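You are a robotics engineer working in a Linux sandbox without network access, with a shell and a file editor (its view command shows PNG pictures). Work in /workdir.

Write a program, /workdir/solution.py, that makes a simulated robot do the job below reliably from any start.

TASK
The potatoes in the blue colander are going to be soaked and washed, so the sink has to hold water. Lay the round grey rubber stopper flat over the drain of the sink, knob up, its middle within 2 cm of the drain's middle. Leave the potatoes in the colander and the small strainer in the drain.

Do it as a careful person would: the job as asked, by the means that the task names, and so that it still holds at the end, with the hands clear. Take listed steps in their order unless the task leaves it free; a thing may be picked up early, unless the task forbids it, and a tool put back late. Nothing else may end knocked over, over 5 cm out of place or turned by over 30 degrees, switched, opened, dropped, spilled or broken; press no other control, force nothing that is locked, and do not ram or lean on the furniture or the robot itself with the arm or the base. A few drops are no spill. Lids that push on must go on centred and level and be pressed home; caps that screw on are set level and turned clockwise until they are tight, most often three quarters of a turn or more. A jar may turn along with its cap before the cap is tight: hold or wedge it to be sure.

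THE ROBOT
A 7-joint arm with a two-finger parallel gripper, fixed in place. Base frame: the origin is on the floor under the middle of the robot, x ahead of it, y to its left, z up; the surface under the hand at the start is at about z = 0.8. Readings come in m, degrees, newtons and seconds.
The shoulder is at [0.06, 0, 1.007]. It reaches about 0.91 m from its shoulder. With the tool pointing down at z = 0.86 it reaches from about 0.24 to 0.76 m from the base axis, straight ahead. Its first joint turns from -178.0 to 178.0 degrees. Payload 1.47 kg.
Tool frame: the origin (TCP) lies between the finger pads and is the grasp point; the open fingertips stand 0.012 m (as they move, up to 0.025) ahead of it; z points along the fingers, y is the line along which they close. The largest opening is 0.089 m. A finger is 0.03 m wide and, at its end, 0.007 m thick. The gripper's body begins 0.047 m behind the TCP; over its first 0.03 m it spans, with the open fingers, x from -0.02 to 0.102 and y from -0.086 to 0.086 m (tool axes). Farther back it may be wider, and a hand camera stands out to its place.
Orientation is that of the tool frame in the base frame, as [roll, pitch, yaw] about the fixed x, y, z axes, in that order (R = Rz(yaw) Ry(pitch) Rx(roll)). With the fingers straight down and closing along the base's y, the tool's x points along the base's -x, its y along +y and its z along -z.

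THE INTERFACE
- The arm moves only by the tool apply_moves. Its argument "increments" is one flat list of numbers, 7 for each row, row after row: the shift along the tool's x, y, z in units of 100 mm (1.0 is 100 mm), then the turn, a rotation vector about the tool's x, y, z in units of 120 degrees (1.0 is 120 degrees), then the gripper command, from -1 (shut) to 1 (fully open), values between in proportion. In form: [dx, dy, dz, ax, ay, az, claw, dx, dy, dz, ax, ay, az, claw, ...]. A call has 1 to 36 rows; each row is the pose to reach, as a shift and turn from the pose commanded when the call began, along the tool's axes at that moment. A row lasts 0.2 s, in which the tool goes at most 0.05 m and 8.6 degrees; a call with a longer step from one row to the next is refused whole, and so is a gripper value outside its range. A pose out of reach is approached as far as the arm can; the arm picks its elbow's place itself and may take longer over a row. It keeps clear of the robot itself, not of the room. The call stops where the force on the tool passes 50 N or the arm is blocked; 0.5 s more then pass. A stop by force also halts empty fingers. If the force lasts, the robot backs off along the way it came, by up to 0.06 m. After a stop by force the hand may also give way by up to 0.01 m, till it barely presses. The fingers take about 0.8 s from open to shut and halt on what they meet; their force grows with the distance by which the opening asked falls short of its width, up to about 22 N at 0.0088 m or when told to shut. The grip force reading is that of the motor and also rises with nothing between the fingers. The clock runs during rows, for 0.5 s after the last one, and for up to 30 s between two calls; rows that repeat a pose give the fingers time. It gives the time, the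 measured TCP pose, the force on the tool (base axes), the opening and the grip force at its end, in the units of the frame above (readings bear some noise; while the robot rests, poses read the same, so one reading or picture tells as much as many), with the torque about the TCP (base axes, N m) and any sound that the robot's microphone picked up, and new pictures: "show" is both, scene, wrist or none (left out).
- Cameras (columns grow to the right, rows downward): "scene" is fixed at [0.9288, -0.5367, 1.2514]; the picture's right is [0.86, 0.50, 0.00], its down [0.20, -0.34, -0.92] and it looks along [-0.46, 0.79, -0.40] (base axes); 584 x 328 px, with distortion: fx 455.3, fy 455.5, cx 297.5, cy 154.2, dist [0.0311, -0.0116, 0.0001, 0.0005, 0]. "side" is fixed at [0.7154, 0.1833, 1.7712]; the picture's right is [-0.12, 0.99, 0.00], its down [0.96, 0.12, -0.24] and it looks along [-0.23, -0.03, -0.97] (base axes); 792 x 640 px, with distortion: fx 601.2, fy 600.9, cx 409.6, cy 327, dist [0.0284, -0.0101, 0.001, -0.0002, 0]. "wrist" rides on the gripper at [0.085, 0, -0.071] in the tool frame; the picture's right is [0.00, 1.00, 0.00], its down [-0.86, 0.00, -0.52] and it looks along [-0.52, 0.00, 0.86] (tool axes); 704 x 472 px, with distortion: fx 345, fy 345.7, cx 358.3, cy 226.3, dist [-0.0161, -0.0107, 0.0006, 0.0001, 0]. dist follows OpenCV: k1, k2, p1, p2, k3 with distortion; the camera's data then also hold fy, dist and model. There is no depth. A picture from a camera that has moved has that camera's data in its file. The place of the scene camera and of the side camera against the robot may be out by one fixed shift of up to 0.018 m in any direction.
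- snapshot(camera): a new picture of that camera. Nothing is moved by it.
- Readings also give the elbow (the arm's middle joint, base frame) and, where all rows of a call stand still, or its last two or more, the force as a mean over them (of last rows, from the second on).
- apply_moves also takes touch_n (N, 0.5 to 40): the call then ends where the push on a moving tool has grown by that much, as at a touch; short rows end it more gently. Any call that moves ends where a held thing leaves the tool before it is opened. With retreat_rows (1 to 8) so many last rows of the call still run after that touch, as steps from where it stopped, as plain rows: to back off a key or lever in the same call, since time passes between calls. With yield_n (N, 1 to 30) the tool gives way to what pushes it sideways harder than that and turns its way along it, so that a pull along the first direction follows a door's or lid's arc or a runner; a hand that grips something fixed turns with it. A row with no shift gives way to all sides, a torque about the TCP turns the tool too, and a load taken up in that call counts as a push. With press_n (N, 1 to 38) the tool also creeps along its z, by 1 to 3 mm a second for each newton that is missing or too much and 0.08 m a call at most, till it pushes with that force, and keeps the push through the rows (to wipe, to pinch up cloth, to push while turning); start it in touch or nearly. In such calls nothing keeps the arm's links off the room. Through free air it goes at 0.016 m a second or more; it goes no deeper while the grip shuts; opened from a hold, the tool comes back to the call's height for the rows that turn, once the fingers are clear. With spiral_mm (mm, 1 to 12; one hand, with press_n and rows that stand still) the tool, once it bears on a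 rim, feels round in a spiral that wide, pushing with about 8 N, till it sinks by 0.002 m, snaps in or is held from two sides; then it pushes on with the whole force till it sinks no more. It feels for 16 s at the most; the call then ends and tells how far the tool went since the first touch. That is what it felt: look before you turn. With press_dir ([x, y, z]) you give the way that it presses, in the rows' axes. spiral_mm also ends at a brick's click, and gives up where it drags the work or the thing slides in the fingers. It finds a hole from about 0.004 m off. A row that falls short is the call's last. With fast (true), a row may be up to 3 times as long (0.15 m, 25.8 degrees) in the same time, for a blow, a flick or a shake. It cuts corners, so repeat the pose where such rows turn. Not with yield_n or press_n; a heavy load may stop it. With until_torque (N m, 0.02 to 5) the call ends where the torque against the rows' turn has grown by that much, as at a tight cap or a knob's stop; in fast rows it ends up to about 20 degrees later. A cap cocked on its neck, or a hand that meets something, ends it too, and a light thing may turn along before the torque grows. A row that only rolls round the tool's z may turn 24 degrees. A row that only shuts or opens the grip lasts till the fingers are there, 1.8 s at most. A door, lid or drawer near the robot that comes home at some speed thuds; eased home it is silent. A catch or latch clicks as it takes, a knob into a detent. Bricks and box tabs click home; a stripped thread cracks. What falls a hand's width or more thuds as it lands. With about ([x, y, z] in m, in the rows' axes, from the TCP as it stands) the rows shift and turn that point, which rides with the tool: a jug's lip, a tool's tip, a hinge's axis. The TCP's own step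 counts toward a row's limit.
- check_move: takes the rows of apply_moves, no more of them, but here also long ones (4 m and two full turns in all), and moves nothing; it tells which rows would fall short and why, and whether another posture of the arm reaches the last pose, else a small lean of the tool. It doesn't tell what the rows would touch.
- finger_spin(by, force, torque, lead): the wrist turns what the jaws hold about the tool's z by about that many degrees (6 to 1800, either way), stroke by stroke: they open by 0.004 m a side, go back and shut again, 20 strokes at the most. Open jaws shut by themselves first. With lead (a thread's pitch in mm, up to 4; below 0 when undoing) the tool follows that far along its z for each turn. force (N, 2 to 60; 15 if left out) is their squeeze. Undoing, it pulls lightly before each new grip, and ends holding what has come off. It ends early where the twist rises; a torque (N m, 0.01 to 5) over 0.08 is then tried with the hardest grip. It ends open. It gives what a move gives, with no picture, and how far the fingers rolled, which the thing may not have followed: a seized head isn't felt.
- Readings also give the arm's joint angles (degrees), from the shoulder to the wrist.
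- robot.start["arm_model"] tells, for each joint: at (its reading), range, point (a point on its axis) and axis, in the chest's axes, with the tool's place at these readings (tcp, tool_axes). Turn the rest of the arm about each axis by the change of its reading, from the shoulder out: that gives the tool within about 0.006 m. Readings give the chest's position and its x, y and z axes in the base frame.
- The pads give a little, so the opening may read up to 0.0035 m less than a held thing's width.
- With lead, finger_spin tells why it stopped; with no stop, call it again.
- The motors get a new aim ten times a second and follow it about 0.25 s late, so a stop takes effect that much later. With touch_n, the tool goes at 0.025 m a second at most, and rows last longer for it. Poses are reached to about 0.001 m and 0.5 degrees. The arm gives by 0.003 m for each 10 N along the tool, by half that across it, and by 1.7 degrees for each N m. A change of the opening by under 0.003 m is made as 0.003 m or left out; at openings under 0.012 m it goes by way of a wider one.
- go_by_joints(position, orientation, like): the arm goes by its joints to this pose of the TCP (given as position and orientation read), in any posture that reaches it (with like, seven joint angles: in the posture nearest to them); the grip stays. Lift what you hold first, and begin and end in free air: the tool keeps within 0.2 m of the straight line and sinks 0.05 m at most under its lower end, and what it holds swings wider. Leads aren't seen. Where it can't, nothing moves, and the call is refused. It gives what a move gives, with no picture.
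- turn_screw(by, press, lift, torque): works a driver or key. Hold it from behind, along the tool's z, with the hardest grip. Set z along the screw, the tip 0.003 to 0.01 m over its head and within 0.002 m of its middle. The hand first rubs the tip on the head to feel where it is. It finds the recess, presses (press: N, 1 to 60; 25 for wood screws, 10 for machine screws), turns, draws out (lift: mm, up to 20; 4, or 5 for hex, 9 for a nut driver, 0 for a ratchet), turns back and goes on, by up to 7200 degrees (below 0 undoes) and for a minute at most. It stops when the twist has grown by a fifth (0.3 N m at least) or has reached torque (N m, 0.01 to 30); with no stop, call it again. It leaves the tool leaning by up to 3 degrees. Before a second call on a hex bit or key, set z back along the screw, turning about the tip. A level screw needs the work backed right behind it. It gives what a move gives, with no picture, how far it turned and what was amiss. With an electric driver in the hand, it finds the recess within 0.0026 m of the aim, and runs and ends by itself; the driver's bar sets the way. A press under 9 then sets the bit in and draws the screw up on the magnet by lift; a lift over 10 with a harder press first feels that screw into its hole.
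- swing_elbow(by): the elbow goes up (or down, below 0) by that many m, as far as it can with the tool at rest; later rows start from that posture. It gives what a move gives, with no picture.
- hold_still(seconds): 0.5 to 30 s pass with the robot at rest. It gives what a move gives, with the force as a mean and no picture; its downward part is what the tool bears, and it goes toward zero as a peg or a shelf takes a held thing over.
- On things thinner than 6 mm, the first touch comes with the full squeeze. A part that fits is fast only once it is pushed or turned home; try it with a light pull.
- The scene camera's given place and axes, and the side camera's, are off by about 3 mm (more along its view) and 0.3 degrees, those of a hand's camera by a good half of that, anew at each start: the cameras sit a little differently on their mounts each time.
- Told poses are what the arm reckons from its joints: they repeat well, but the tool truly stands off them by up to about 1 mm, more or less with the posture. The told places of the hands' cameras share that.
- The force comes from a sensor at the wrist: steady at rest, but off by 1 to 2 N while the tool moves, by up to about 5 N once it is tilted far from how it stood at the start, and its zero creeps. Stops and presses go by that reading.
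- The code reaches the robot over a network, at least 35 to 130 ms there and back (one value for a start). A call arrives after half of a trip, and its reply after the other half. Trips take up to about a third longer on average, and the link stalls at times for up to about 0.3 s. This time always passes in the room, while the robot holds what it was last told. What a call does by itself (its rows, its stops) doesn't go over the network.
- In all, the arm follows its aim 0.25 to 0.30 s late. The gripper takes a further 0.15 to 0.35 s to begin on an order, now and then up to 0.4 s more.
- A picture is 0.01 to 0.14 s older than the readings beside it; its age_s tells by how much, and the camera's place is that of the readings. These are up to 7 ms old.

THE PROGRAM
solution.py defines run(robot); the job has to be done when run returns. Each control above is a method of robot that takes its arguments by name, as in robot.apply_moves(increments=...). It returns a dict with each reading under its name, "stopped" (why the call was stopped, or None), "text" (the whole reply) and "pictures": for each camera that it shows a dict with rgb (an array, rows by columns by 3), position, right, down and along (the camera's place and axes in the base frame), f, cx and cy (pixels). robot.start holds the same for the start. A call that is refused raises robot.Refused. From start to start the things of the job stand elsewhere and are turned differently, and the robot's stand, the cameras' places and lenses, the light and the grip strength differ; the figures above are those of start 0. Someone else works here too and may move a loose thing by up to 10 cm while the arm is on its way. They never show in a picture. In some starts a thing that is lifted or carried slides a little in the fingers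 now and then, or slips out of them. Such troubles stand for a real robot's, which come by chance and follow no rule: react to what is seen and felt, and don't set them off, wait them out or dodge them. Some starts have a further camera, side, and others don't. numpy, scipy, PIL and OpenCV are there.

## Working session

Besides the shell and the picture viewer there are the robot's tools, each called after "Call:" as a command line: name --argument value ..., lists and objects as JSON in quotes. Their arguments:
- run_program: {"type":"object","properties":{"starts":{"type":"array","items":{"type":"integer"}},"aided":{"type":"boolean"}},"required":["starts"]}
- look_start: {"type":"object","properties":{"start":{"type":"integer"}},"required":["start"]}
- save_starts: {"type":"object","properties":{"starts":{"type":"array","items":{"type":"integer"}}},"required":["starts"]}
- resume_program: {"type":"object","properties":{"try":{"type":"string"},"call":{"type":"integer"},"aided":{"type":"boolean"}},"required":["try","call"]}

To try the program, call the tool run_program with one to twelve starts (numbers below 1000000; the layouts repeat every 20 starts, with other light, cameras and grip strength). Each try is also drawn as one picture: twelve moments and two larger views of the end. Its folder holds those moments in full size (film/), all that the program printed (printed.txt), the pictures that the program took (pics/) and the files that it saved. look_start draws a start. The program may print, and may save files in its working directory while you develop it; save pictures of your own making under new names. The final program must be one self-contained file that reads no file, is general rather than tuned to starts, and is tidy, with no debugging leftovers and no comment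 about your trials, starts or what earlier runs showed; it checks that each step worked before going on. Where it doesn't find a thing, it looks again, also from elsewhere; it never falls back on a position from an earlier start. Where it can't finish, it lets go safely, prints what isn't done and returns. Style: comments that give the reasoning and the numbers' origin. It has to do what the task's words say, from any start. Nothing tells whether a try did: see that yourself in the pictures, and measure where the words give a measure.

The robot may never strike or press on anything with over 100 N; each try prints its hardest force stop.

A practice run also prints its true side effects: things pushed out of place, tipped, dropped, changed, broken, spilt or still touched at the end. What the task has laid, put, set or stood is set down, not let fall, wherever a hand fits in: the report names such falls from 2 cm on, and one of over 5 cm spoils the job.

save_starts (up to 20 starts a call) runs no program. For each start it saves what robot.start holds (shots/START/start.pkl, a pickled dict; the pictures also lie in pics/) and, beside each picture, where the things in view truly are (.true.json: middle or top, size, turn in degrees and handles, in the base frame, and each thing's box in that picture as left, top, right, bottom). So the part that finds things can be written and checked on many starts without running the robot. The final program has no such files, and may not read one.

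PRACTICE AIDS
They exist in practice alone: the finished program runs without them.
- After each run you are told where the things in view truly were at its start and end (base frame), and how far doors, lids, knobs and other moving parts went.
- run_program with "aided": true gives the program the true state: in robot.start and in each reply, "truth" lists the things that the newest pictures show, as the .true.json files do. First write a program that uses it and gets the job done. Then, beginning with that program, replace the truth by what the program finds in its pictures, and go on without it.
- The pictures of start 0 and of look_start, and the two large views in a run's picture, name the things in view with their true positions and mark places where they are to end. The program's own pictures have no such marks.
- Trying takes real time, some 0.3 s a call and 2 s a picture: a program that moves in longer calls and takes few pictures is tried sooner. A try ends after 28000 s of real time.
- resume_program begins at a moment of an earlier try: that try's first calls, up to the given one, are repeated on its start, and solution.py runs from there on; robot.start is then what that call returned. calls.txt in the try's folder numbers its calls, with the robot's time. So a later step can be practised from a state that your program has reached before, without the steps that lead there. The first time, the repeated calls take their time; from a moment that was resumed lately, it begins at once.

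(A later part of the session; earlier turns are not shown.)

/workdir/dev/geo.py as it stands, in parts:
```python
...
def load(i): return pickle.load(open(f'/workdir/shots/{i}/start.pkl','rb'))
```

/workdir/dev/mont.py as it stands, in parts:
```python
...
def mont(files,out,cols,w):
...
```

```bash
cd /workdir; for s in 3 12; do grep -E '^(move|look)' runs/003_start$s/printed.txt | sed "s/{'name': 'sink stopper', //; s/'size.*'tilt/tilt/; s/'foot_top.*//; s/ q \[[^]]*\]//" | cut -c1-170 | sed -n '13,27p'; echo; done
```

```text
move [0.342 0.1   0.98 ] -> [0.3417 0.1004 0.9807] F [0.6, 0.0, -0.5] gap 0.0888 0.1 None
look near 'centre': [0.342, 0.1, 0.813], tilt': 0, 
move [0.342 0.1   0.88 ] -> [0.3415 0.1002 0.8796] F [0.6, -0.1, -0.6] gap 0.0488 0.0 None
look near2 'centre': [0.372, 0.088, 0.814], tilt': 0, 
move [0.3721 0.0945 0.8476] -> [0.3728 0.0947 0.8478] F [0.8, 0.1, -0.4] gap 0.0488 0.2 None
look near3 'centre': [0.391, 0.081, 0.813], tilt': 0, 
move [0.3721 0.0945 0.8236] -> [0.3728 0.095  0.8474] F [0.8, 0.0, -0.5] gap 0.0488 0.4 stopped in row 2: the force on the tool changed by as much as was asked; the comma
move [0.3728 0.095  0.8514] -> [0.3726 0.0947 0.8517] F [0.6, 0.0, -0.7] gap 0.0488 0.0 None
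move [0.3726 0.0947 0.8517] -> [0.3723 0.0949 0.8516] F [0.6, 0.0, -0.5] gap 0.0 22.5 None
look gripped 'centre': [0.391, 0.081, 0.813], tilt': 0, 
move [0.3723 0.0949 0.8916] -> [0.3723 0.0953 0.892 ] F [0.6, 0.0, -0.6] gap 0.0 22.5 None
look lifted 'centre': [0.391, 0.081, 0.813], tilt': 0, 
move [0.56   0.1216 0.892 ] -> [0.5602 0.1208 0.8917] F [-0.1, -0.6, -0.2] gap 0.0 22.4 None
look carried 'centre': [0.391, 0.081, 0.813], tilt': 0, 
move [0.74   0.1654 0.892 ] -> [0.7396 0.1662 0.8925] F [-0.1, -0.7, -0.3] gap 0.0 22.0 None

move [0.338 0.152 0.98 ] -> [0.3386 0.1516 0.9815] F [0.9, -0.7, -0.7] gap 0.0889 0.0 None
look near 'centre': [0.338, 0.152, 0.813], tilt': 0, 
move [0.338 0.152 0.88 ] -> [0.3374 0.1518 0.8794] F [0.9, -0.8, -0.5] gap 0.0488 0.1 None
look near2 'centre': [0.338, 0.152, 0.813], tilt': 0, 
move [0.337  0.1584 0.8476] -> [0.3371 0.1584 0.8472] F [1.2, -0.4, -1.0] gap 0.0488 0.1 None
look near3 'centre': [0.39, 0.097, 0.813], tilt': 0, 
move [0.337  0.1584 0.8236] -> [0.3379 0.1582 0.8274] F [0.5, -0.7, -0.3] gap 0.0488 0.1 stopped in row 13: the force on the tool changed by as much as was asked; the com
move [0.3379 0.1582 0.8314] -> [0.338  0.1582 0.8313] F [0.8, -0.5, -0.8] gap 0.0488 0.0 None
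move [0.338  0.1582 0.8313] -> [0.338  0.1582 0.8312] F [0.9, -0.5, -0.9] gap 0.0 21.7 None
look gripped 'centre': [0.39, 0.097, 0.813], tilt': 0, 
move [0.338  0.1582 0.8712] -> [0.3377 0.1584 0.8709] F [1.1, -0.6, -1.1] gap 0.0 21.3 None
look lifted 'centre': [0.39, 0.097, 0.813], tilt': 0, 
move [0.56   0.1554 0.8709] -> [0.56   0.1558 0.8706] F [-0.8, 1.0, 0.7] gap 0.0 21.5 None
look carried 'centre': [0.39, 0.097, 0.813], tilt': 0, 
move [0.74   0.2114 0.8709] -> [0.7399 0.2116 0.8708] F [-0.8, 0.9, 0.5] gap 0.0 21.2 None
```

```bash
cd /workdir; cat > dev/vis.py <<'E'
import cv2
import numpy as np
from scipy.spatial.transform import Rotation

UP = np.array([0.0, 0.0, 1.0])

class View:
    def __init__(self, picture, tcp, axes, gap):
        self.cam = picture
        self.origin = np.array(picture["position"], float)
        self.axes = np.array([picture[k] for k in ("right", "down", "along")], float)
        rgb = np.asarray(picture["rgb"], np.float32)
        self.image = np.log(cv2.GaussianBlur(rgb, (0, 0), 0.8) + 20.0)
        self.free = np.ones(rgb.shape[:2], np.float32)
        tip = 0.014 + 0.012 * min(1.0, (0.089 - gap) / 0.04)
        for side in (-1, 1):
            for outline in (((-0.001, tip), (0.011, tip), (0.018, -0.03), (-0.001, -0.03)),
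                            ((0.0, -0.02), (0.034, -0.02), (0.05, -0.06), (-0.02, -0.06))):
                corners = np.array([(x, side * (gap / 2 + y), z) for y, z in outline for x in (-0.018, 0.018)])
                hull = cv2.convexHull(self.project(tcp + corners @ axes.T).astype(np.int32))
                cv2.fillConvexPoly(self.free, hull, 0.0)

    def project(self, points):
        local = (points - self.origin) @ self.axes.T
        depth = np.maximum(local[..., 2], 1e-3)
        x, y = (np.clip(local[..., k] / depth, -1.5, 1.5) for k in (0, 1))
        k1, k2, p1, p2, k3 = self.cam["dist"]
        r2 = x * x + y * y
        gain = 1 + r2 * (k1 + r2 * (k2 + r2 * k3))
        u = x * gain + 2 * p1 * x * y + p2 * (r2 + 2 * x * x)
        v = y * gain + 2 * p2 * x * y + p1 * (r2 + 2 * y * y)
        return np.stack([self.cam["cx"] + self.cam["f"] * u, self.cam["cy"] + self.cam["fy"] * v], -1)

    def sample(self, points):
        pixels = self.project(points).astype(np.float32)
        values = cv2.remap(self.image, pixels, None, cv2.INTER_LINEAR, borderMode=cv2.BORDER_REPLICATE)
        return values, cv2.remap(self.free, pixels, None, cv2.INTER_LINEAR) > 0.99

def circle_candidates(view, level, radii, count=4):
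    cell = 0.002
    height = view.origin[2] - level
    span = np.arange(-1, 1, cell / min(0.6, 1.3*height+0.06)) * min(0.6, 1.3*height+0.06)
    x, y = np.meshgrid(view.origin[0] + span, view.origin[1] + span)
    plan, seen = view.sample(np.dstack([x, y, np.full_like(x, level)]))
    plan = cv2.GaussianBlur(plan, (0, 0), 0.7)
    gx, gy = (cv2.Sobel(plan, cv2.CV_32F, *d, scale=1 / 8) for d in ((1, 0), (0, 1)))
    seen = cv2.erode(seen.astype(np.float32), np.ones((5, 5)))
    weight = seen / ((gx * gx + gy * gy).mean(2) + 0.008 ** 2)
    cos2, sin2 = (gx * gx - gy * gy).mean(2) * weight, (2 * gx * gy).mean(2) * weight
    best, size = np.zeros(x.shape, np.float32), np.zeros(x.shape)
    for radius in radii:
        n = int(radius / cell) + 4
        j, i = np.mgrid[-n:n + 1, -n:n + 1]
        ring = np.exp(-0.5 * (np.hypot(i, j) - radius / cell) ** 2)
        ring /= ring.sum()
        angle = 2 * np.arctan2(j, i)
        score = cv2.filter2D(cos2, -1, ring * np.cos(angle)) + cv2.filter2D(sin2, -1, ring * np.sin(angle))
        size[score > best] = radius
        best = np.maximum(best, score)
    found = []
    for _ in range(count):
        k = np.unravel_index(best.argmax(), best.shape)
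        found.append((np.array([x[k], y[k], level]), size[k], float(best[k])))
        best[np.hypot(x - x[k], y - y[k]) < 0.03] = 0
    return found
E
cat > dev/data.py <<'E'
import pickle,glob,json,numpy as np
from vis import *
def mk(pic,p,o,g): return View(pic,np.array(p),Rotation.from_euler('xyz',o,degrees=True).as_matrix(),g)
def runs(pat='runs/00[23]_start*'):
    for d in sorted(glob.glob('/workdir/'+pat)):
        for tag,pic,tr,p,o,g in pickle.load(open(d+'/shots.pkl','rb')):
            yield d.split('/')[-1],tag,mk(pic,p,o,g),np.array(tr['sink stopper']['centre']),np.array(tr['sink']['top'])+[-0.011,0.016,0]
def starts():
    for i in range(20):
        s=pickle.load(open(f'/workdir/shots/{i}/start.pkl','rb'));t=json.load(open(f'/workdir/shots/{i}/pics/000_wrist.true.json'))['things']
        t={a['name']:a for a in t}
        yield i,'start',mk(s['pictures']['wrist'],s['position'],s['orientation'],s['finger_gap']),np.array(t['sink stopper']['centre']),np.array(t['sink']['top'])+[-0.011,0.016,0]
E
cd dev; python3 - <<'E'
from data import *;from mont import mont;import time,itertools
np.set_printoptions(precision=3,suppress=True)
ims=[]
for d,tag,v,st,dr in itertools.chain(runs(),starts()):
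    if tag in('survey','near','start'):
        t=time.time();c=circle_candidates(v,0.803,[0.056,0.058,0.06])
        print(d,tag,'err %.3f'%np.linalg.norm(c[0][0][:2]-st[:2]),np.array([x[2] for x in c]),'%.2fs'%(time.time()-t))
    if tag in ('sinkA',):
        c=circle_candidates(v,0.65,np.arange(0.05,0.068,0.002))
        print(d,tag,'err %.3f'%np.linalg.norm(c[0][0][:2]-dr[:2]),'%.3f'%c[0][1],np.array([x[2] for x in c]))
    if tag in('sinkB','near2'):
        im=v.cam['rgb'][...,::-1].copy()
        cs,_=cv2.findContours((v.free<0.5).astype(np.uint8),cv2.RETR_LIST,cv2.CHAIN_APPROX_SIMPLE);cv2.drawContours(im,cs,-1,(0,0,255),1);ims.append(im)
mont(ims[::2]+ims[1::2][:3],'z.png',4,440)
E
```

```text
002_start0 survey err 0.004 [0.963 0.634 0.467 0.458] 0.31s
002_start0 sinkA err 0.010 0.050 [0.856 0.477 0.449 0.439]
002_start0 near err 0.001 [0.861 0.519 0.508 0.432] 0.08s
003_start1 survey err 0.003 [0.82  0.667 0.554 0.511] 0.15s
003_start1 sinkA err 0.003 0.050 [0.859 0.474 0.461 0.451]
003_start1 near err 0.001 [0.849 0.519 0.502 0.456] 0.15s
003_start12 survey err 0.003 [0.909 0.655 0.467 0.38 ] 0.24s
003_start12 sinkA err 0.008 0.050 [0.829 0.521 0.498 0.477]
003_start12 near err 0.004 [0.855 0.543 0.381 0.378] 0.09s
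003_start13 survey err 0.007 [0.885 0.65  0.455 0.403] 0.15s
003_start13 sinkA err 0.006 0.050 [0.906 0.484 0.451 0.45 ]
003_start13 near err 0.003 [0.856 0.527 0.505 0.33 ] 0.09s
003_start17 survey err 0.005 [0.727 0.638 0.505 0.445] 0.15s
003_start17 sinkA err 0.001 0.050 [0.871 0.537 0.51  0.491]
003_start17 near err 0.004 [0.832 0.512 0.379 0.347] 0.08s
003_start3 survey err 0.004 [0.828 0.651 0.647 0.433] 0.15s
003_start3 sinkA err 0.002 0.050 [0.88  0.588 0.531 0.515]
003_start3 near err 0.003 [0.901 0.505 0.483 0.448] 0.08s
003_start4 survey err 0.006 [0.8   0.652 0.43  0.405] 0.16s
003_start4 sinkA err 0.005 0.054 [0.836 0.463 0.459 0.456]
003_start4 near err 0.003 [0.924 0.701 0.529 0.491] 0.08s
003_start7 survey err 0.004 [0.812 0.648 0.625 0.433] 0.15s
003_start7 sinkA err 0.004 0.050 [0.813 0.508 0.462 0.437]
003_start7 near err 0.002 [0.898 0.545 0.493 0.385] 0.09s
003_start8 survey err 0.002 [0.862 0.656 0.594 0.499] 0.14s
003_start8 sinkA err 0.001 0.050 [0.826 0.567 0.499 0.492]
003_start8 near err 0.001 [0.832 0.591 0.543 0.531] 0.09s
0 start err 0.238 [0.64  0.519 0.474 0.458] 0.11s
1 start err 0.003 [0.861 0.752 0.574 0.479] 0.10s
2 start err 0.203 [0.577 0.516 0.469 0.394] 0.12s
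3 start err 0.002 [0.844 0.726 0.644 0.599] 0.12s
4 start err 0.337 [0.687 0.628 0.502 0.463] 0.14s
5 start err 0.110 [0.534 0.525 0.493 0.481] 0.09s
6 start err 0.003 [0.863 0.682 0.576 0.52 ] 0.11s
7 start err 0.226 [0.773 0.618 0.488 0.477] 0.09s
8 start err 0.004 [0.782 0.515 0.47  0.454] 0.10s
9 start err 0.135 [0.713 0.566 0.495 0.464] 0.17s
10 start err 0.004 [0.808 0.724 0.602 0.523] 0.15s
11 start err 0.130 [0.706 0.557 0.519 0.458] 0.09s
12 start err 0.286 [0.701 0.536 0.451 0.392] 0.14s
13 start err 0.201 [0.689 0.607 0.558 0.421] 0.15s
14 start err 0.294 [0.737 0.661 0.519 0.517] 0.21s
15 start err 0.363 [0.705 0.508 0.506 0.475] 0.09s
16 start err 0.000 [0.871 0.686 0.461 0.448] 0.10s
17 start err 0.004 [0.746 0.739 0.56  0.53 ] 0.10s
18 start err 0.002 [0.895 0.545 0.444 0.443] 0.11s
19 start err 0.491 [0.733 0.52  0.464 0.449] 0.09s
```

View /workdir/dev/z.png

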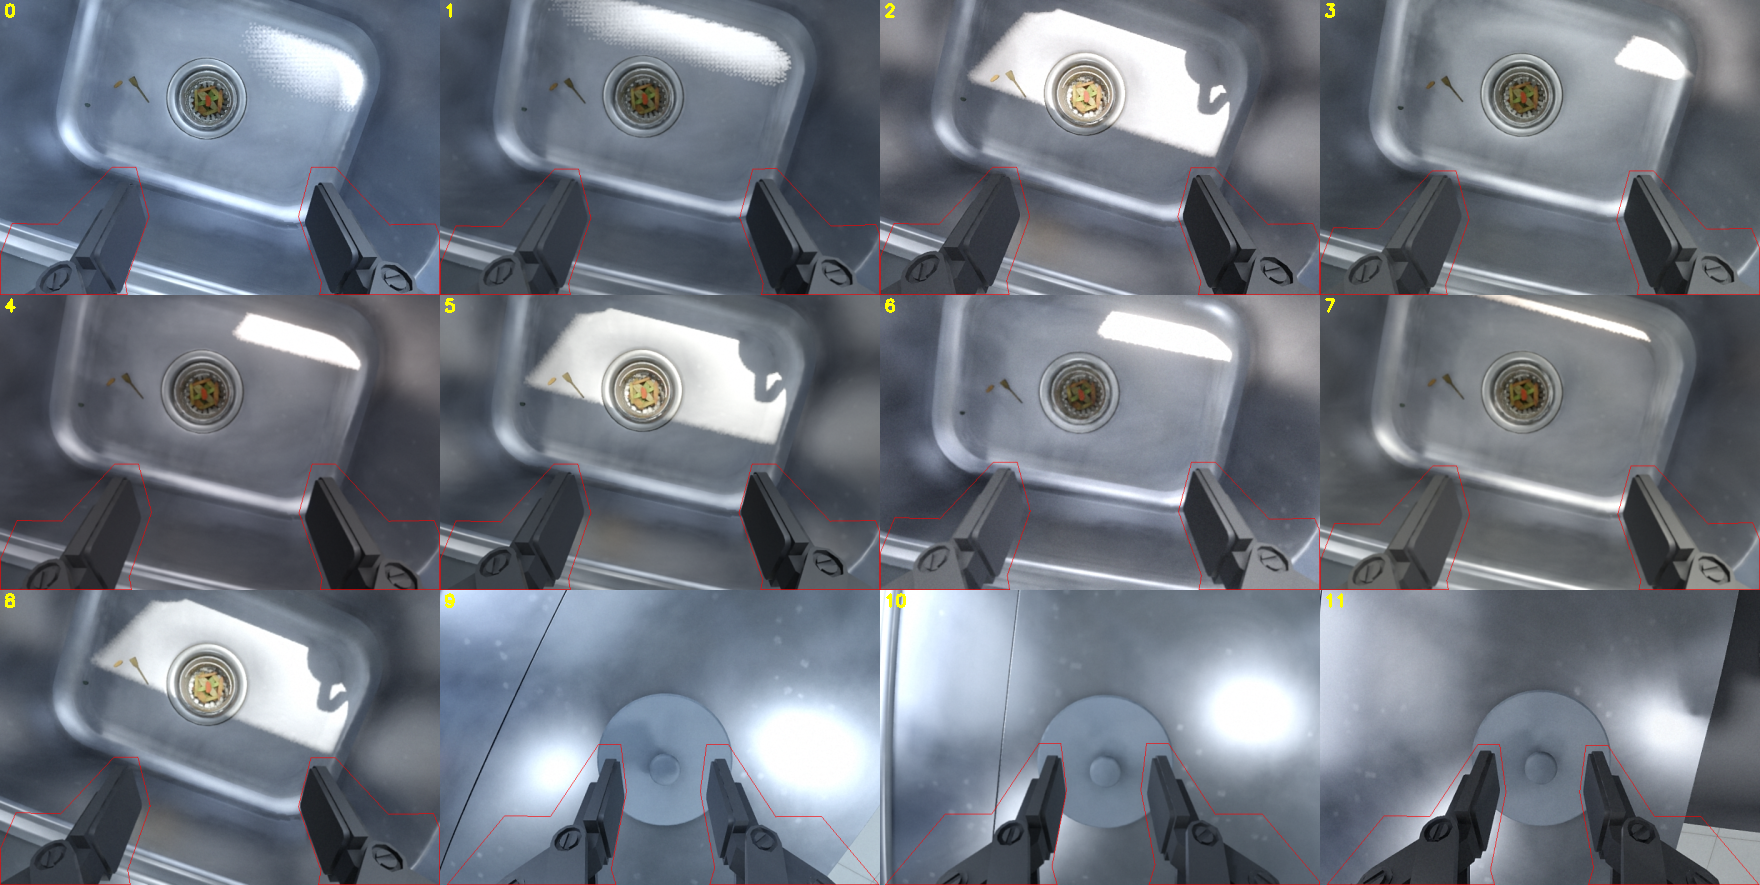

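```bash
cd /workdir/dev; python3 - <<'E'
from data import *
cols={}
for d,tag,v,st,dr in runs():
    if tag in('survey','near','sinkA','sinkB','after','after2'):
        if 'after' in tag and st[0]<0.7: 
            cols[tag].append(np.zeros((164,270,3),np.uint8));continue
        c=dr if 'sink' in tag else st+[0,0,-0.010]
        a=np.linspace(0,2*np.pi,270,endpoint=False)[None];r=np.arange(0,0.08,0.0005)[:,None]
        P=c+np.dstack([r*np.cos(a),r*np.sin(a),0*r*a])
        im,ok=v.sample(P);im=np.clip(np.exp(im)-20,0,255)[...,::-1].astype(np.uint8).copy()
        im[116,::10]=(0,0,255)
        cols.setdefault(tag,[]).append(np.pad(im,((2,2),(0,0),(0,0))))
cv2.imwrite('z.png',np.hstack([np.pad(np.vstack(c[:6]),((0,0),(2,2),(0,0))) for c in cols.values()]));print(list(cols))
E
```

```text
['survey', 'sinkA', 'sinkB', 'near', 'after', 'after2']
```

View /workdir/dev/z.png

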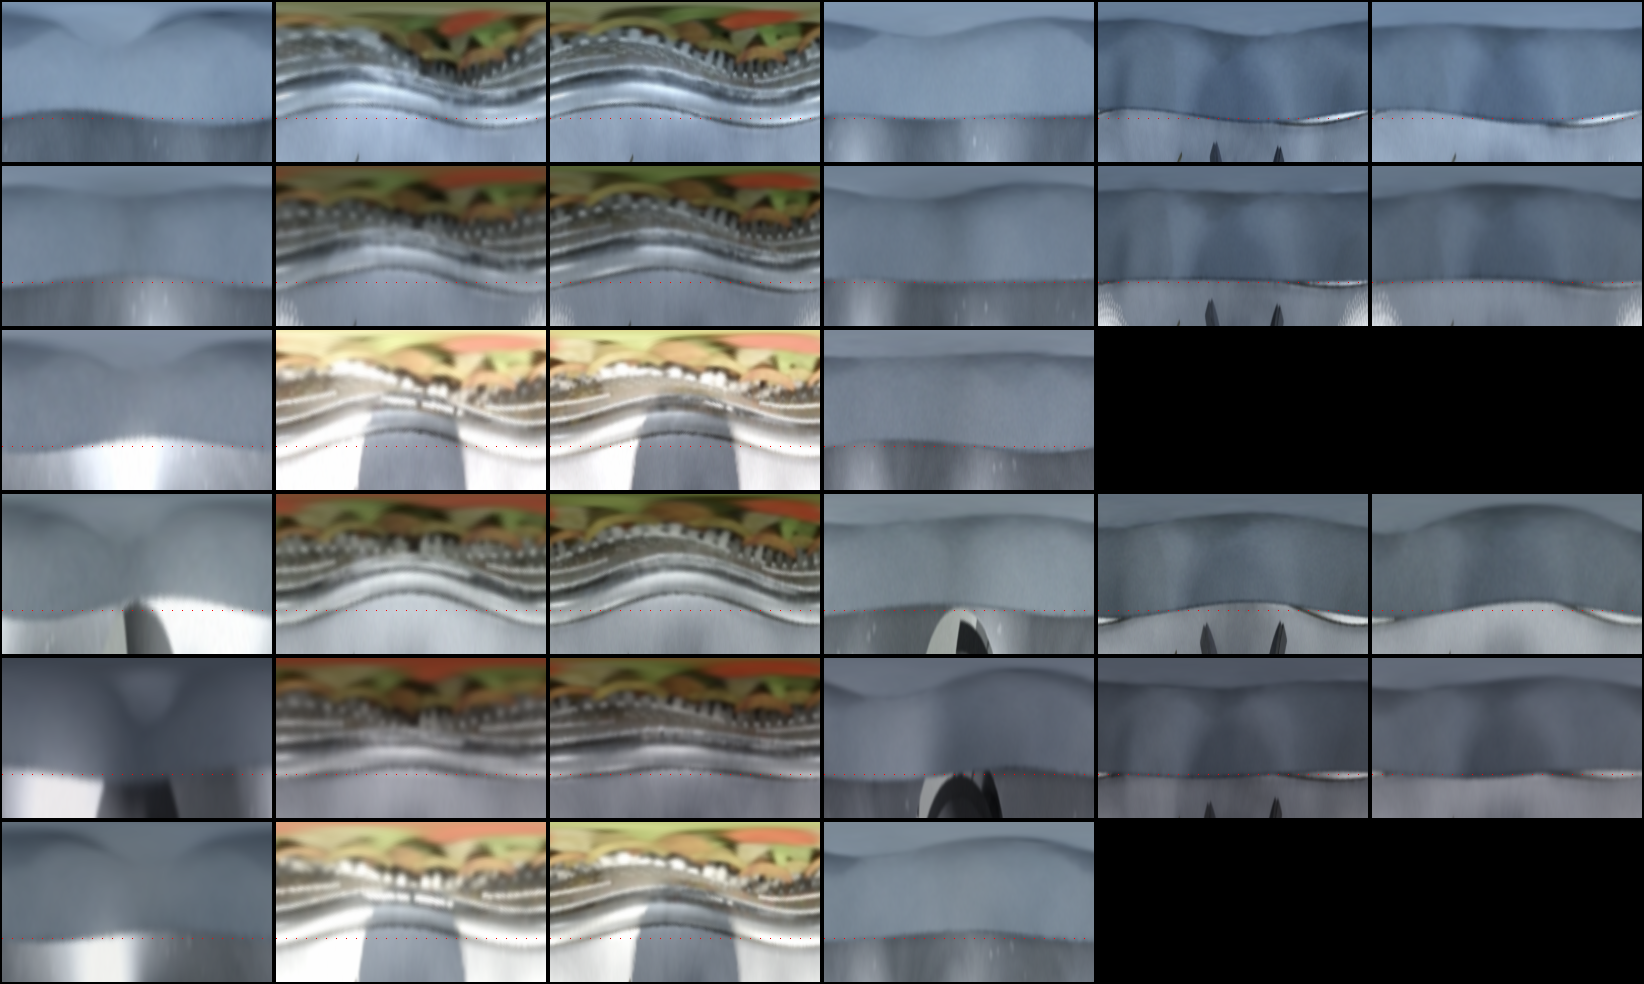

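```bash
cd /workdir/dev; cat >> vis.py <<'E'

from scipy import ndimage
from collections import namedtuple
Circle = namedtuple("Circle", "centre support clutter")

def fit_circle(view, centre, radius, smooth_side, slack, true_radius=None):
    true_radius = true_radius or radius
    pixel = np.linalg.norm(centre - view.origin) / view.cam["f"]
    step = pixel / 2
    angles = np.linspace(0, 2 * np.pi, 360, endpoint=False)
    radii = np.arange(0, radius + 2.5 * slack + 0.012, step)
    spokes = np.stack([np.cos(angles), np.sin(angles), 0 * angles], -1)
    values, seen = view.sample(centre + radii[:, None, None] * spokes)
    values = ndimage.gaussian_filter1d(values.mean(2), 0.003 / radius / angles[1]*0.5, axis=1, mode="wrap")[:, ::5]
    seen, spokes = ndimage.minimum_filter(seen, (9, 9), mode=("nearest", "wrap"))[:, ::5], spokes[::5, :2]
    slope = 2 * np.abs(ndimage.gaussian_filter1d(values, 1.0, axis=0, order=1))
    band = max(3, int(0.1 * radius / step))
    beside = ndimage.shift(ndimage.uniform_filter1d(slope, band, axis=0), (-smooth_side * (band // 2 + 5), 0), order=0, mode="nearest")
    edge = seen * slope ** 2 / (slope ** 2 + 0.004 ** 2 + (3 * beside) ** 2)
    columns = np.arange(len(spokes))
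    shifts = np.arange(-slack, slack + 1e-9, max(pixel, slack / 12))
    grid = np.stack(np.meshgrid(shifts, shifts, radius + shifts), -1).reshape(-1, 3)
    def rows(circles):
        across = circles[:, :2] @ np.array([-spokes[:, 1], spokes[:, 0]])
        reach = circles[:, :2] @ spokes.T + np.sqrt(np.maximum(circles[:, 2:] ** 2 - across ** 2, 0))
        return np.clip(np.rint(reach / step).astype(int), 4, len(radii) - 5)
    circle = grid[edge[rows(grid), columns].mean(1).argmax()]
    for _ in range(3):
        near = rows(circle[None]) + np.arange(-4, 5)[:, None]
        peak = near[(edge * slope)[near, columns].argmax(0), columns]
        points, weight = radii[peak, None] * spokes, edge[peak, columns]
        miss = np.linalg.norm(points - circle[:2], axis=1) - circle[2]
        weight = weight / (1 + (miss / pixel) ** 2)
        design = np.column_stack([(points - circle[:2]) / circle[2], np.ones(len(points))])
        circle = circle + np.linalg.lstsq(design * weight[:, None], miss * weight, rcond=None)[0]
    visible = seen[peak, columns]
    support = np.sum((edge[peak, columns] > 0.35) & (np.abs(miss) < 1.5 * pixel)) / max(visible.sum(), 0.6 * len(spokes))
    inner = (radii[:, None] > 0.45 * radii[peak]) & (radii[:, None] < 0.85 * radii[peak]) & seen
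    clutter = slope[inner].mean() if inner.any() else 1.0
    seen_at = centre + [circle[0], circle[1], 0.0]
    return Circle(view.origin + (seen_at - view.origin) * true_radius / circle[2], support, clutter)
E
python3 - <<'E'
from data import *;import time,itertools
np.set_printoptions(precision=1,suppress=True,floatmode='fixed')
res={}
for d,tag,v,st,dr in itertools.chain(runs(),starts()):
    dr=dr+[0.004,-0.003,0]
    if tag in('survey','near','near2','near3','start','after','after2'):
        if 'after' in tag and st[0]<0.7: continue
        lv=st[2]-0.010
        for c,r,s in circle_candidates(v,lv,[0.056,0.058,0.06]):
            f=fit_circle(v,c,0.058,-1,0.006)
            e=(f.centre-st+[0,0,0.01])*1e3
            k=fit_circle(v,f.centre+[0,0,0.022],0.012,-1,0.003)
            if np.linalg.norm(e[:2])<15: res.setdefault(tag,[]).append([*e,f.support*100,f.clutter*1e3,*(k.centre-f.centre)*1e3,k.support*100])
            else: res.setdefault('false',[]).append([s*100,f.support*100,f.clutter*1e3,k.support*100])
    if tag in ('sinkA','sinkB','sinkC','sinkD'):
        for c,r,s in circle_candidates(v,0.65,np.arange(0.05,0.068,0.002)):
            f=fit_circle(v,c,0.058,1,0.012)
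            e=(f.centre-dr)*1e3
            if np.linalg.norm(e[:2])<15: res.setdefault(tag,[]).append([*e,f.support*100,f.clutter*1e3])
            else: res.setdefault('falseD',[]).append([s*100,f.support*100,f.clutter*1e3])
for k,a in res.items():
    a=np.array(a);print(k,len(a))
    if 'false' in k: print(a[np.argsort(-a[:,1])[:6]])
    else: print(' mean',a.mean(0),'\n min ',a.min(0),'\n max ',a.max(0))
E
```

```text
survey 9
 mean [ -1.6   1.2  -8.2  93.8   4.5 -30.3  -5.8 -39.5  87.2] 
 min  [ -5.7  -1.3 -14.6  80.6   3.0 -47.5 -31.5 -76.7  73.6] 
 max  [  1.8   4.2  -0.7 100.0   8.0  -7.4  26.9  -6.7 100.0]
false 219
[[54.3 85.1  9.1 42.0]
 [66.7 73.6  9.7  4.2]
 [65.2 73.6 10.1 44.4]
 [51.2 68.1  7.2  4.2]
 [54.5 67.9  6.6 43.1]
 [50.5 67.2  7.7 26.4]]
sinkA 9
 mean [ 0.2  0.6  3.2 77.3 95.1] 
 min  [-1.9 -1.2 -6.0 58.3 79.3] 
 max  [  3.3   2.6   8.3  98.6 116.2]
falseD 100
[[51.0 58.3 68.5]
 [43.9 55.6 84.3]
 [40.0 52.8 52.8]
 [46.1 50.0 65.8]
 [42.8 50.0 67.6]
 [45.6 48.6 15.0]]
sinkB 11
 mean [ 0.8 -0.0 -1.9 68.6 77.1] 
 min  [-10.5  -3.0 -81.5  34.7  52.4] 
 max  [ 12.7   2.0  51.8 100.0  99.8]
sinkC 10
 mean [ 1.6  0.9 -4.8 76.4 87.0] 
 min  [ -2.7  -2.4 -55.1  44.4  58.9] 
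 max  [ 10.7   2.3   8.0 100.0 106.1]
sinkD 14
 mean [  0.4   3.0 -16.8  58.5  67.9] 
 min  [ -7.1 -13.2 -56.4  20.8  42.9] 
 max  [ 7.1 14.3  6.9 98.6 88.6]
near 9
 mean [  1.0   0.8  -5.5  92.6   2.5  -0.2   3.2   1.9 100.0] 
 min  [ -1.8  -1.9  -9.2  79.2   1.8  -1.3   2.2  -5.2 100.0] 
 max  [  3.8   3.5  -0.7 100.0   3.0   0.9   4.6   6.8 100.0]
near2 9
 mean [ 0.2  1.2 -3.4 80.4  2.4 -1.0  3.7  8.6 84.6] 
 min  [-5.1 -1.4 -6.1 67.1  1.9 -5.9 -1.1 -8.2 55.6] 
 max  [  3.1   5.9  -0.6  90.8   3.0   1.7  12.6  16.3 100.0]
near3 9
 mean [ 0.7  0.6 -3.2 80.5  3.1  0.3  0.9 17.4 78.3] 
 min  [-2.7 -3.9 -5.3 58.7  2.7 -0.7 -2.9 13.9 69.4] 
 max  [ 2.6  3.8  0.2 94.2  3.7  2.9  3.1 28.0 91.7]
after 7
 mean [ 0.4  0.7 -4.3 73.8  3.8 -0.4 -0.6  7.4 93.8] 
 min  [-2.5 -1.6 -6.6 51.5  3.0 -0.8 -1.6  0.9 62.5] 
 max  [  4.4   2.1  -2.0  91.3   5.4   0.6   0.0  11.4 100.0]
after2 7
 mean [  0.4   1.1  -3.3  91.1   4.3   3.9   0.7  -4.2 100.0] 
 min  [ -2.4  -1.8  -6.1  84.7   3.4   3.0   0.2 -18.8 100.0] 
 max  [  3.7   2.3  -0.1  94.4   7.0   5.3   1.9   3.4 100.0]
start 11
 mean [ 2.0 -0.4 -7.3 90.7  3.5  6.5 -1.8 -2.5 98.6] 
 min  [ -2.9  -6.7 -11.9  59.7   2.0   1.1 -16.0 -16.6  91.7] 
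 max  [  6.8   8.0   1.7 100.0   5.6  16.2  17.4  10.8 100.0]
```

```bash
cd /workdir/dev; python3 - <<'E'
from data import *
import matplotlib; matplotlib.use('Agg'); import matplotlib.pyplot as plt
fig,ax=plt.subplots(3,3,figsize=(16,9));ax=ax.ravel();n=0
for d,tag,v,st,dr in runs():
    if d[4:] in('start0','start12','start4') and tag in('sinkB','near2','after'):
        if tag=='after' and st[0]<0.7: continue
        if tag=='sinkB': f=fit_circle(v,dr+[0.004,-0.003,0],0.058,1,0.006)
        else: f=fit_circle(v,st-[0,0,0.01],0.058,-1,0.006)
        c=f.centre;px=np.linalg.norm(c-v.origin)/345
        a=np.linspace(0,2*np.pi,12,endpoint=False)[None]+np.linspace(-.03,.03,5)[:,None];a=a.T.reshape(1,-1);r=np.arange(0.04,0.075,0.0002)[:,None]
        im,ok=v.sample(c+np.dstack([r*np.cos(a),r*np.sin(a),0*r*a]))
        p=im.mean(2).reshape(len(r),12,5).mean(2);p=p-p[0]+np.arange(12)*0.15
        ax[n].plot(r*1e3,p);ax[n].set_title(f'{d} {tag} px={px*1e3:.2f} sup={f.support:.2f}');n+=1
plt.tight_layout();plt.savefig('z.png',dpi=90)
E
```

```text
Traceback (most recent call last):
  File "<stdin>", line 2, in <module>
ModuleNotFoundError: No module named 'matplotlib'
```

View /workdir/dev/z.png

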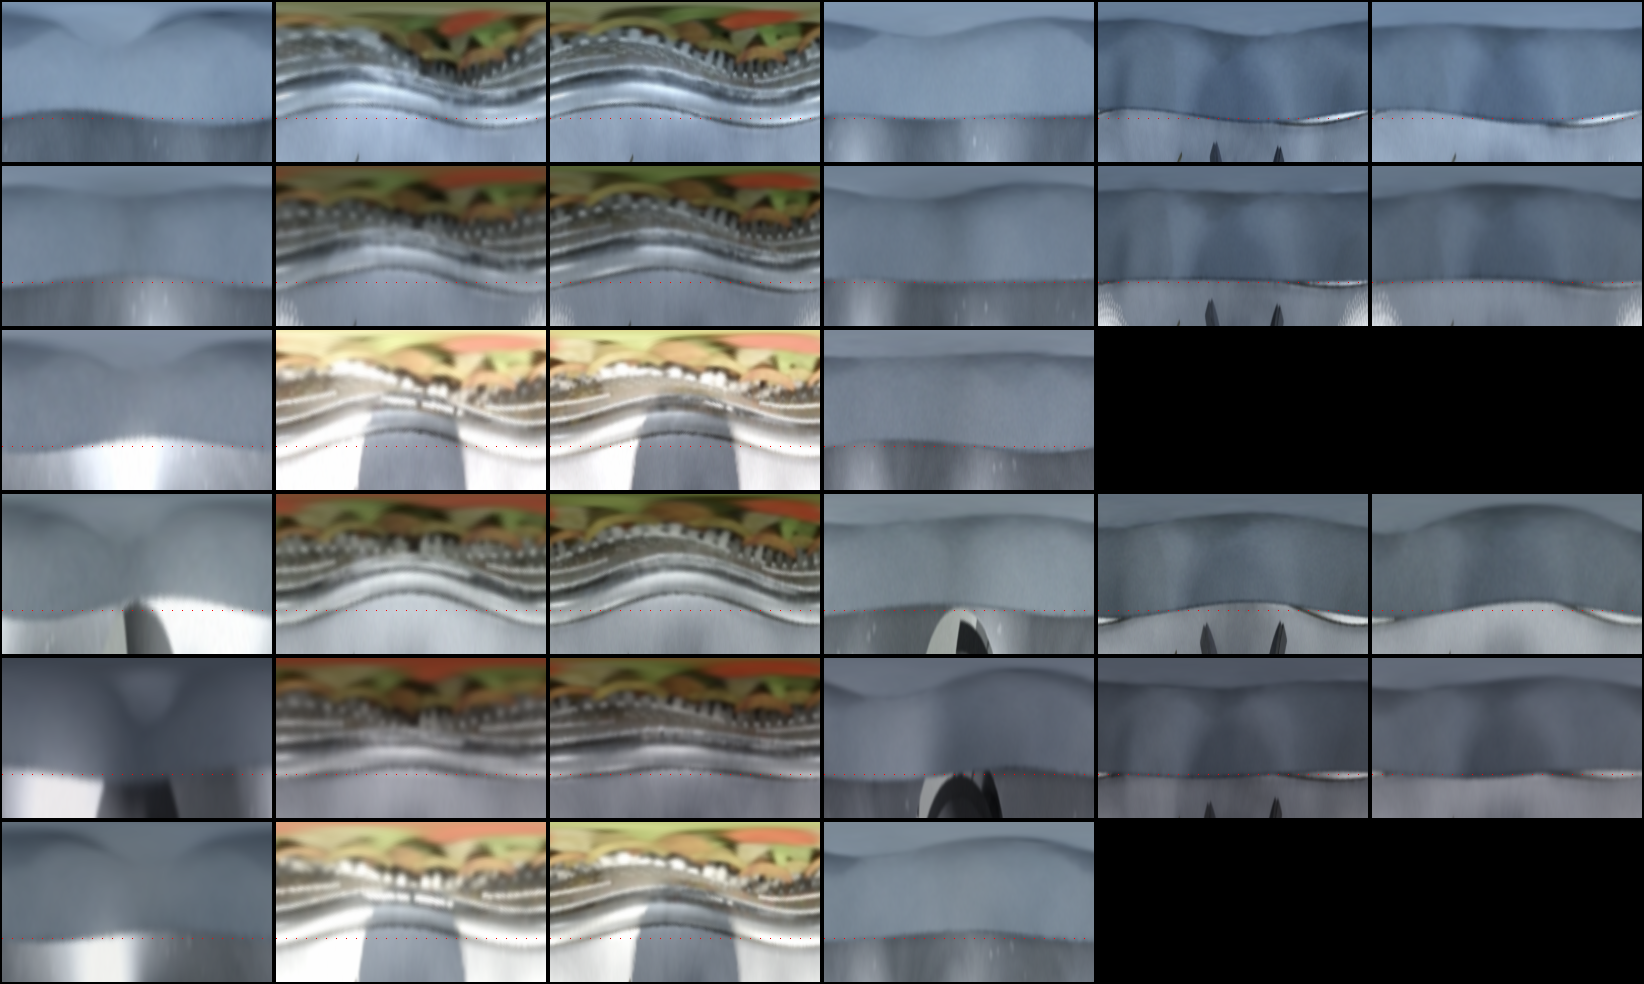

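```bash
cd /workdir/dev; python3 - <<'E'
s=open('vis.py').read()
s=s[:s.index('def fit_circle')]+'''
def fit_once(view, centre, radius, smooth_side, slack):
    pixel = np.linalg.norm(centre - view.origin) / view.cam["f"]
    step = pixel / 2
    angles = np.linspace(0, 2 * np.pi, 360, endpoint=False)
    radii = np.arange(0, radius + 2.5 * slack + 0.012, step)
    spokes = np.stack([np.cos(angles), np.sin(angles), 0 * angles], -1)
    values, seen = view.sample(centre + radii[:, None, None] * spokes)
    values = ndimage.gaussian_filter1d(values, 2.0, axis=1, mode="wrap")[:, ::5]
    seen, spokes = ndimage.minimum_filter(seen, 7, mode=("nearest", "wrap"))[:, ::5], spokes[::5, :2]
    slope = 2 * np.sqrt((ndimage.gaussian_filter1d(values, 1.2, axis=0, order=1) ** 2).mean(2))
    band = max(4, int(0.1 * radius / step))
    beside = ndimage.shift(ndimage.uniform_filter1d(slope, band, axis=0), (-smooth_side * (band // 2 + 6), 0), order=0, mode="nearest")
    crest = slope >= ndimage.maximum_filter1d(slope, 3, axis=0)
    edge = seen * crest * slope ** 2 / (slope ** 2 + 0.004 ** 2 + (2.5 * beside) ** 2)
    columns = np.arange(len(spokes))
    shifts = np.arange(-slack, slack + 1e-9, max(pixel, slack / 12))
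    grid = np.stack(np.meshgrid(shifts, shifts, radius + shifts), -1).reshape(-1, 3)
    def rows(circles):
        across = circles[:, :2] @ np.array([-spokes[:, 1], spokes[:, 0]])
        reach = circles[:, :2] @ spokes.T + np.sqrt(np.maximum(circles[:, 2:] ** 2 - across ** 2, 0))
        return np.clip(np.rint(reach / step).astype(int), 4, len(radii) - 5)
    widened = ndimage.gaussian_filter1d(ndimage.maximum_filter1d(edge, 3, axis=0), 1.0, axis=0)
    circle = grid[widened[rows(grid), columns].mean(1).argmax()]
    for _ in range(3):
        near = rows(circle[None]) + np.arange(-4, 5)[:, None]
        peak = near[edge[near, columns].argmax(0), columns]
        points = radii[peak, None] * spokes
        miss = np.linalg.norm(points - circle[:2], axis=1) - circle[2]
        weight = edge[peak, columns] / (1 + (miss / pixel) ** 2)
        design = np.column_stack([(points - circle[:2]) / circle[2], np.ones(len(points))])
        circle = circle + np.linalg.lstsq(design * weight[:, None], miss * weight, rcond=None)[0]
    visible = seen[peak, columns]
    support = np.sum((edge[peak, columns] > 0.35) & (np.abs(miss) < 1.5 * pixel)) / max(visible.sum(), 0.6 * len(spokes))
    inner = (radii[:, None] > 0.45 * radii[peak]) & (radii[:, None] < 0.85 * radii[peak]) & seen
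    clutter = slope[inner].mean() if inner.any() else 1.0
    seen_at = centre + [circle[0], circle[1], 0.0]
    return Circle(view.origin + (seen_at - view.origin) * radius / circle[2], support, clutter)

def fit_circle(view, centre, radius, smooth_side, slack):
    first = fit_once(view, centre, radius, smooth_side, slack)
    return fit_once(view, first.centre, radius, smooth_side, slack / 3)
'''
open('vis.py','w').write(s)
E
cat > ev.py <<'E'
from data import *;import time,itertools
np.set_printoptions(precision=1,suppress=True,floatmode='fixed')
res={}
for d,tag,v,st,dr in itertools.chain(runs(),starts()):
    dr=dr+[0.004,-0.003,0]
    if tag in('survey','near','near2','near3','start','after','after2'):
        if 'after' in tag and st[0]<0.7: continue
        lv=st[2]-0.010;got=0
        for c,r,s in circle_candidates(v,lv,[0.056,0.058,0.06]):
            f=fit_circle(v,c,0.057,-1,0.006)
            e=(f.centre-st+[0,0,0.01])*1e3
            k=fit_circle(v,f.centre+[0,0,0.022],0.0115,-1,0.003)
            if np.linalg.norm(e[:2])<15:
                if not got: res.setdefault(tag,[]).append([*e,f.support*100,f.clutter*1e3,*(k.centre-f.centre)*1e3,k.support*100])
                got=1
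            else: res.setdefault('false',[]).append([s*100,f.support*100,f.clutter*1e3,k.support*100,(f.centre[2]-lv)*1e3])
    if tag in ('sinkA','sinkB','sinkC','sinkD'):
        got=0
        for c,r,s in circle_candidates(v,0.65,np.arange(0.05,0.068,0.002)):
            f=fit_circle(v,c,0.058,1,0.012)
            e=(f.centre-dr)*1e3
            if np.linalg.norm(e[:2])<15:
                if not got: res.setdefault(tag,[]).append([*e,f.support*100,f.clutter*1e3,s*100])
                got=1
            else: res.setdefault('falseD',[]).append([s*100,f.support*100,f.clutter*1e3])
for k,a in res.items():
    a=np.array(a);print(k,len(a))
    if 'false' in k: print(a[np.argsort(-a[:,1])[:5]])
    else: print(' min ',a.min(0),'\n max ',a.max(0))
E
python3 ev.py
```

```text
survey 9
 min  [ -1.1  -5.0  -5.5  83.3   3.1 -52.5 -13.7 -60.2  70.8] 
 max  [  5.7   3.9   9.4 100.0   8.0  -2.5  10.8  14.4 100.0]
false 219
[[ 54.3  91.5   8.8  36.1 -18.6]
 [ 50.5  81.4   7.6  20.8 -23.7]
 [ 24.3  76.4  10.1   0.0 -31.8]
 [ 54.5  72.4   6.4  20.8 -21.5]
 [ 52.7  70.8   9.6  37.5 -20.9]]
sinkA 9
 min  [-2.6 -2.8 -6.5 79.2 77.3 81.3] 
 max  [  3.3   2.6  11.5 100.0 112.6  90.6]
falseD 95
[[46.3 58.3 82.4]
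 [51.1 58.3 97.3]
 [46.1 56.9 78.3]
 [48.0 55.6 68.9]
 [47.3 54.2 76.6]]
sinkB 9
 min  [-3.2 -2.0 -7.4 68.1 71.0 85.2] 
 max  [  4.1   2.2   3.4 100.0  94.8  91.1]
sinkC 9
 min  [-2.8 -2.7 -6.9 75.0 79.5 86.1] 
 max  [  3.1   2.2   3.5 100.0 103.4  93.3]
sinkD 9
 min  [-2.7 -2.0 -8.4 84.7 68.1 87.4] 
 max  [  3.7   2.5   3.1 100.0  85.8  91.7]
near 9
 min  [-0.7 -3.5 -2.0 77.8  1.8 -1.0  0.6  8.1 94.4] 
 max  [  3.8   2.6   4.1 100.0   3.0   0.6   1.9  15.3 100.0]
near2 9
 min  [-5.5 -4.0 -3.0 69.4  1.9 -0.6 -2.5  5.3 53.2] 
 max  [  2.9   5.2   3.4 100.0   3.0   0.7  11.6  26.3 100.0]
near3 9
 min  [-1.8 -3.7 -3.1 77.1  2.5 -0.9 -2.4 18.1 65.3] 
 max  [  2.7   1.4   4.9  97.9   3.7   1.4   0.8  28.3 100.0]
after 7
 min  [-3.2 -2.0 -6.8 87.5  2.8 -1.2 -0.4 14.9 79.2] 
 max  [  3.6   1.4   5.2  95.7   5.5   0.6   1.0  26.1 100.0]
after2 7
 min  [ -1.9  -2.5  -5.8  86.1   3.4  -0.8  -0.5  -3.3 100.0] 
 max  [  3.0   2.0   5.2  95.8   6.5   3.0   1.3  21.4 100.0]
start 11
 min  [-3.2 -4.9 -3.3 84.7  2.1  0.4 -6.1 -2.2 86.1] 
 max  [  2.1   3.9   8.0 100.0   5.6   8.9  11.9  18.0 100.0]
```

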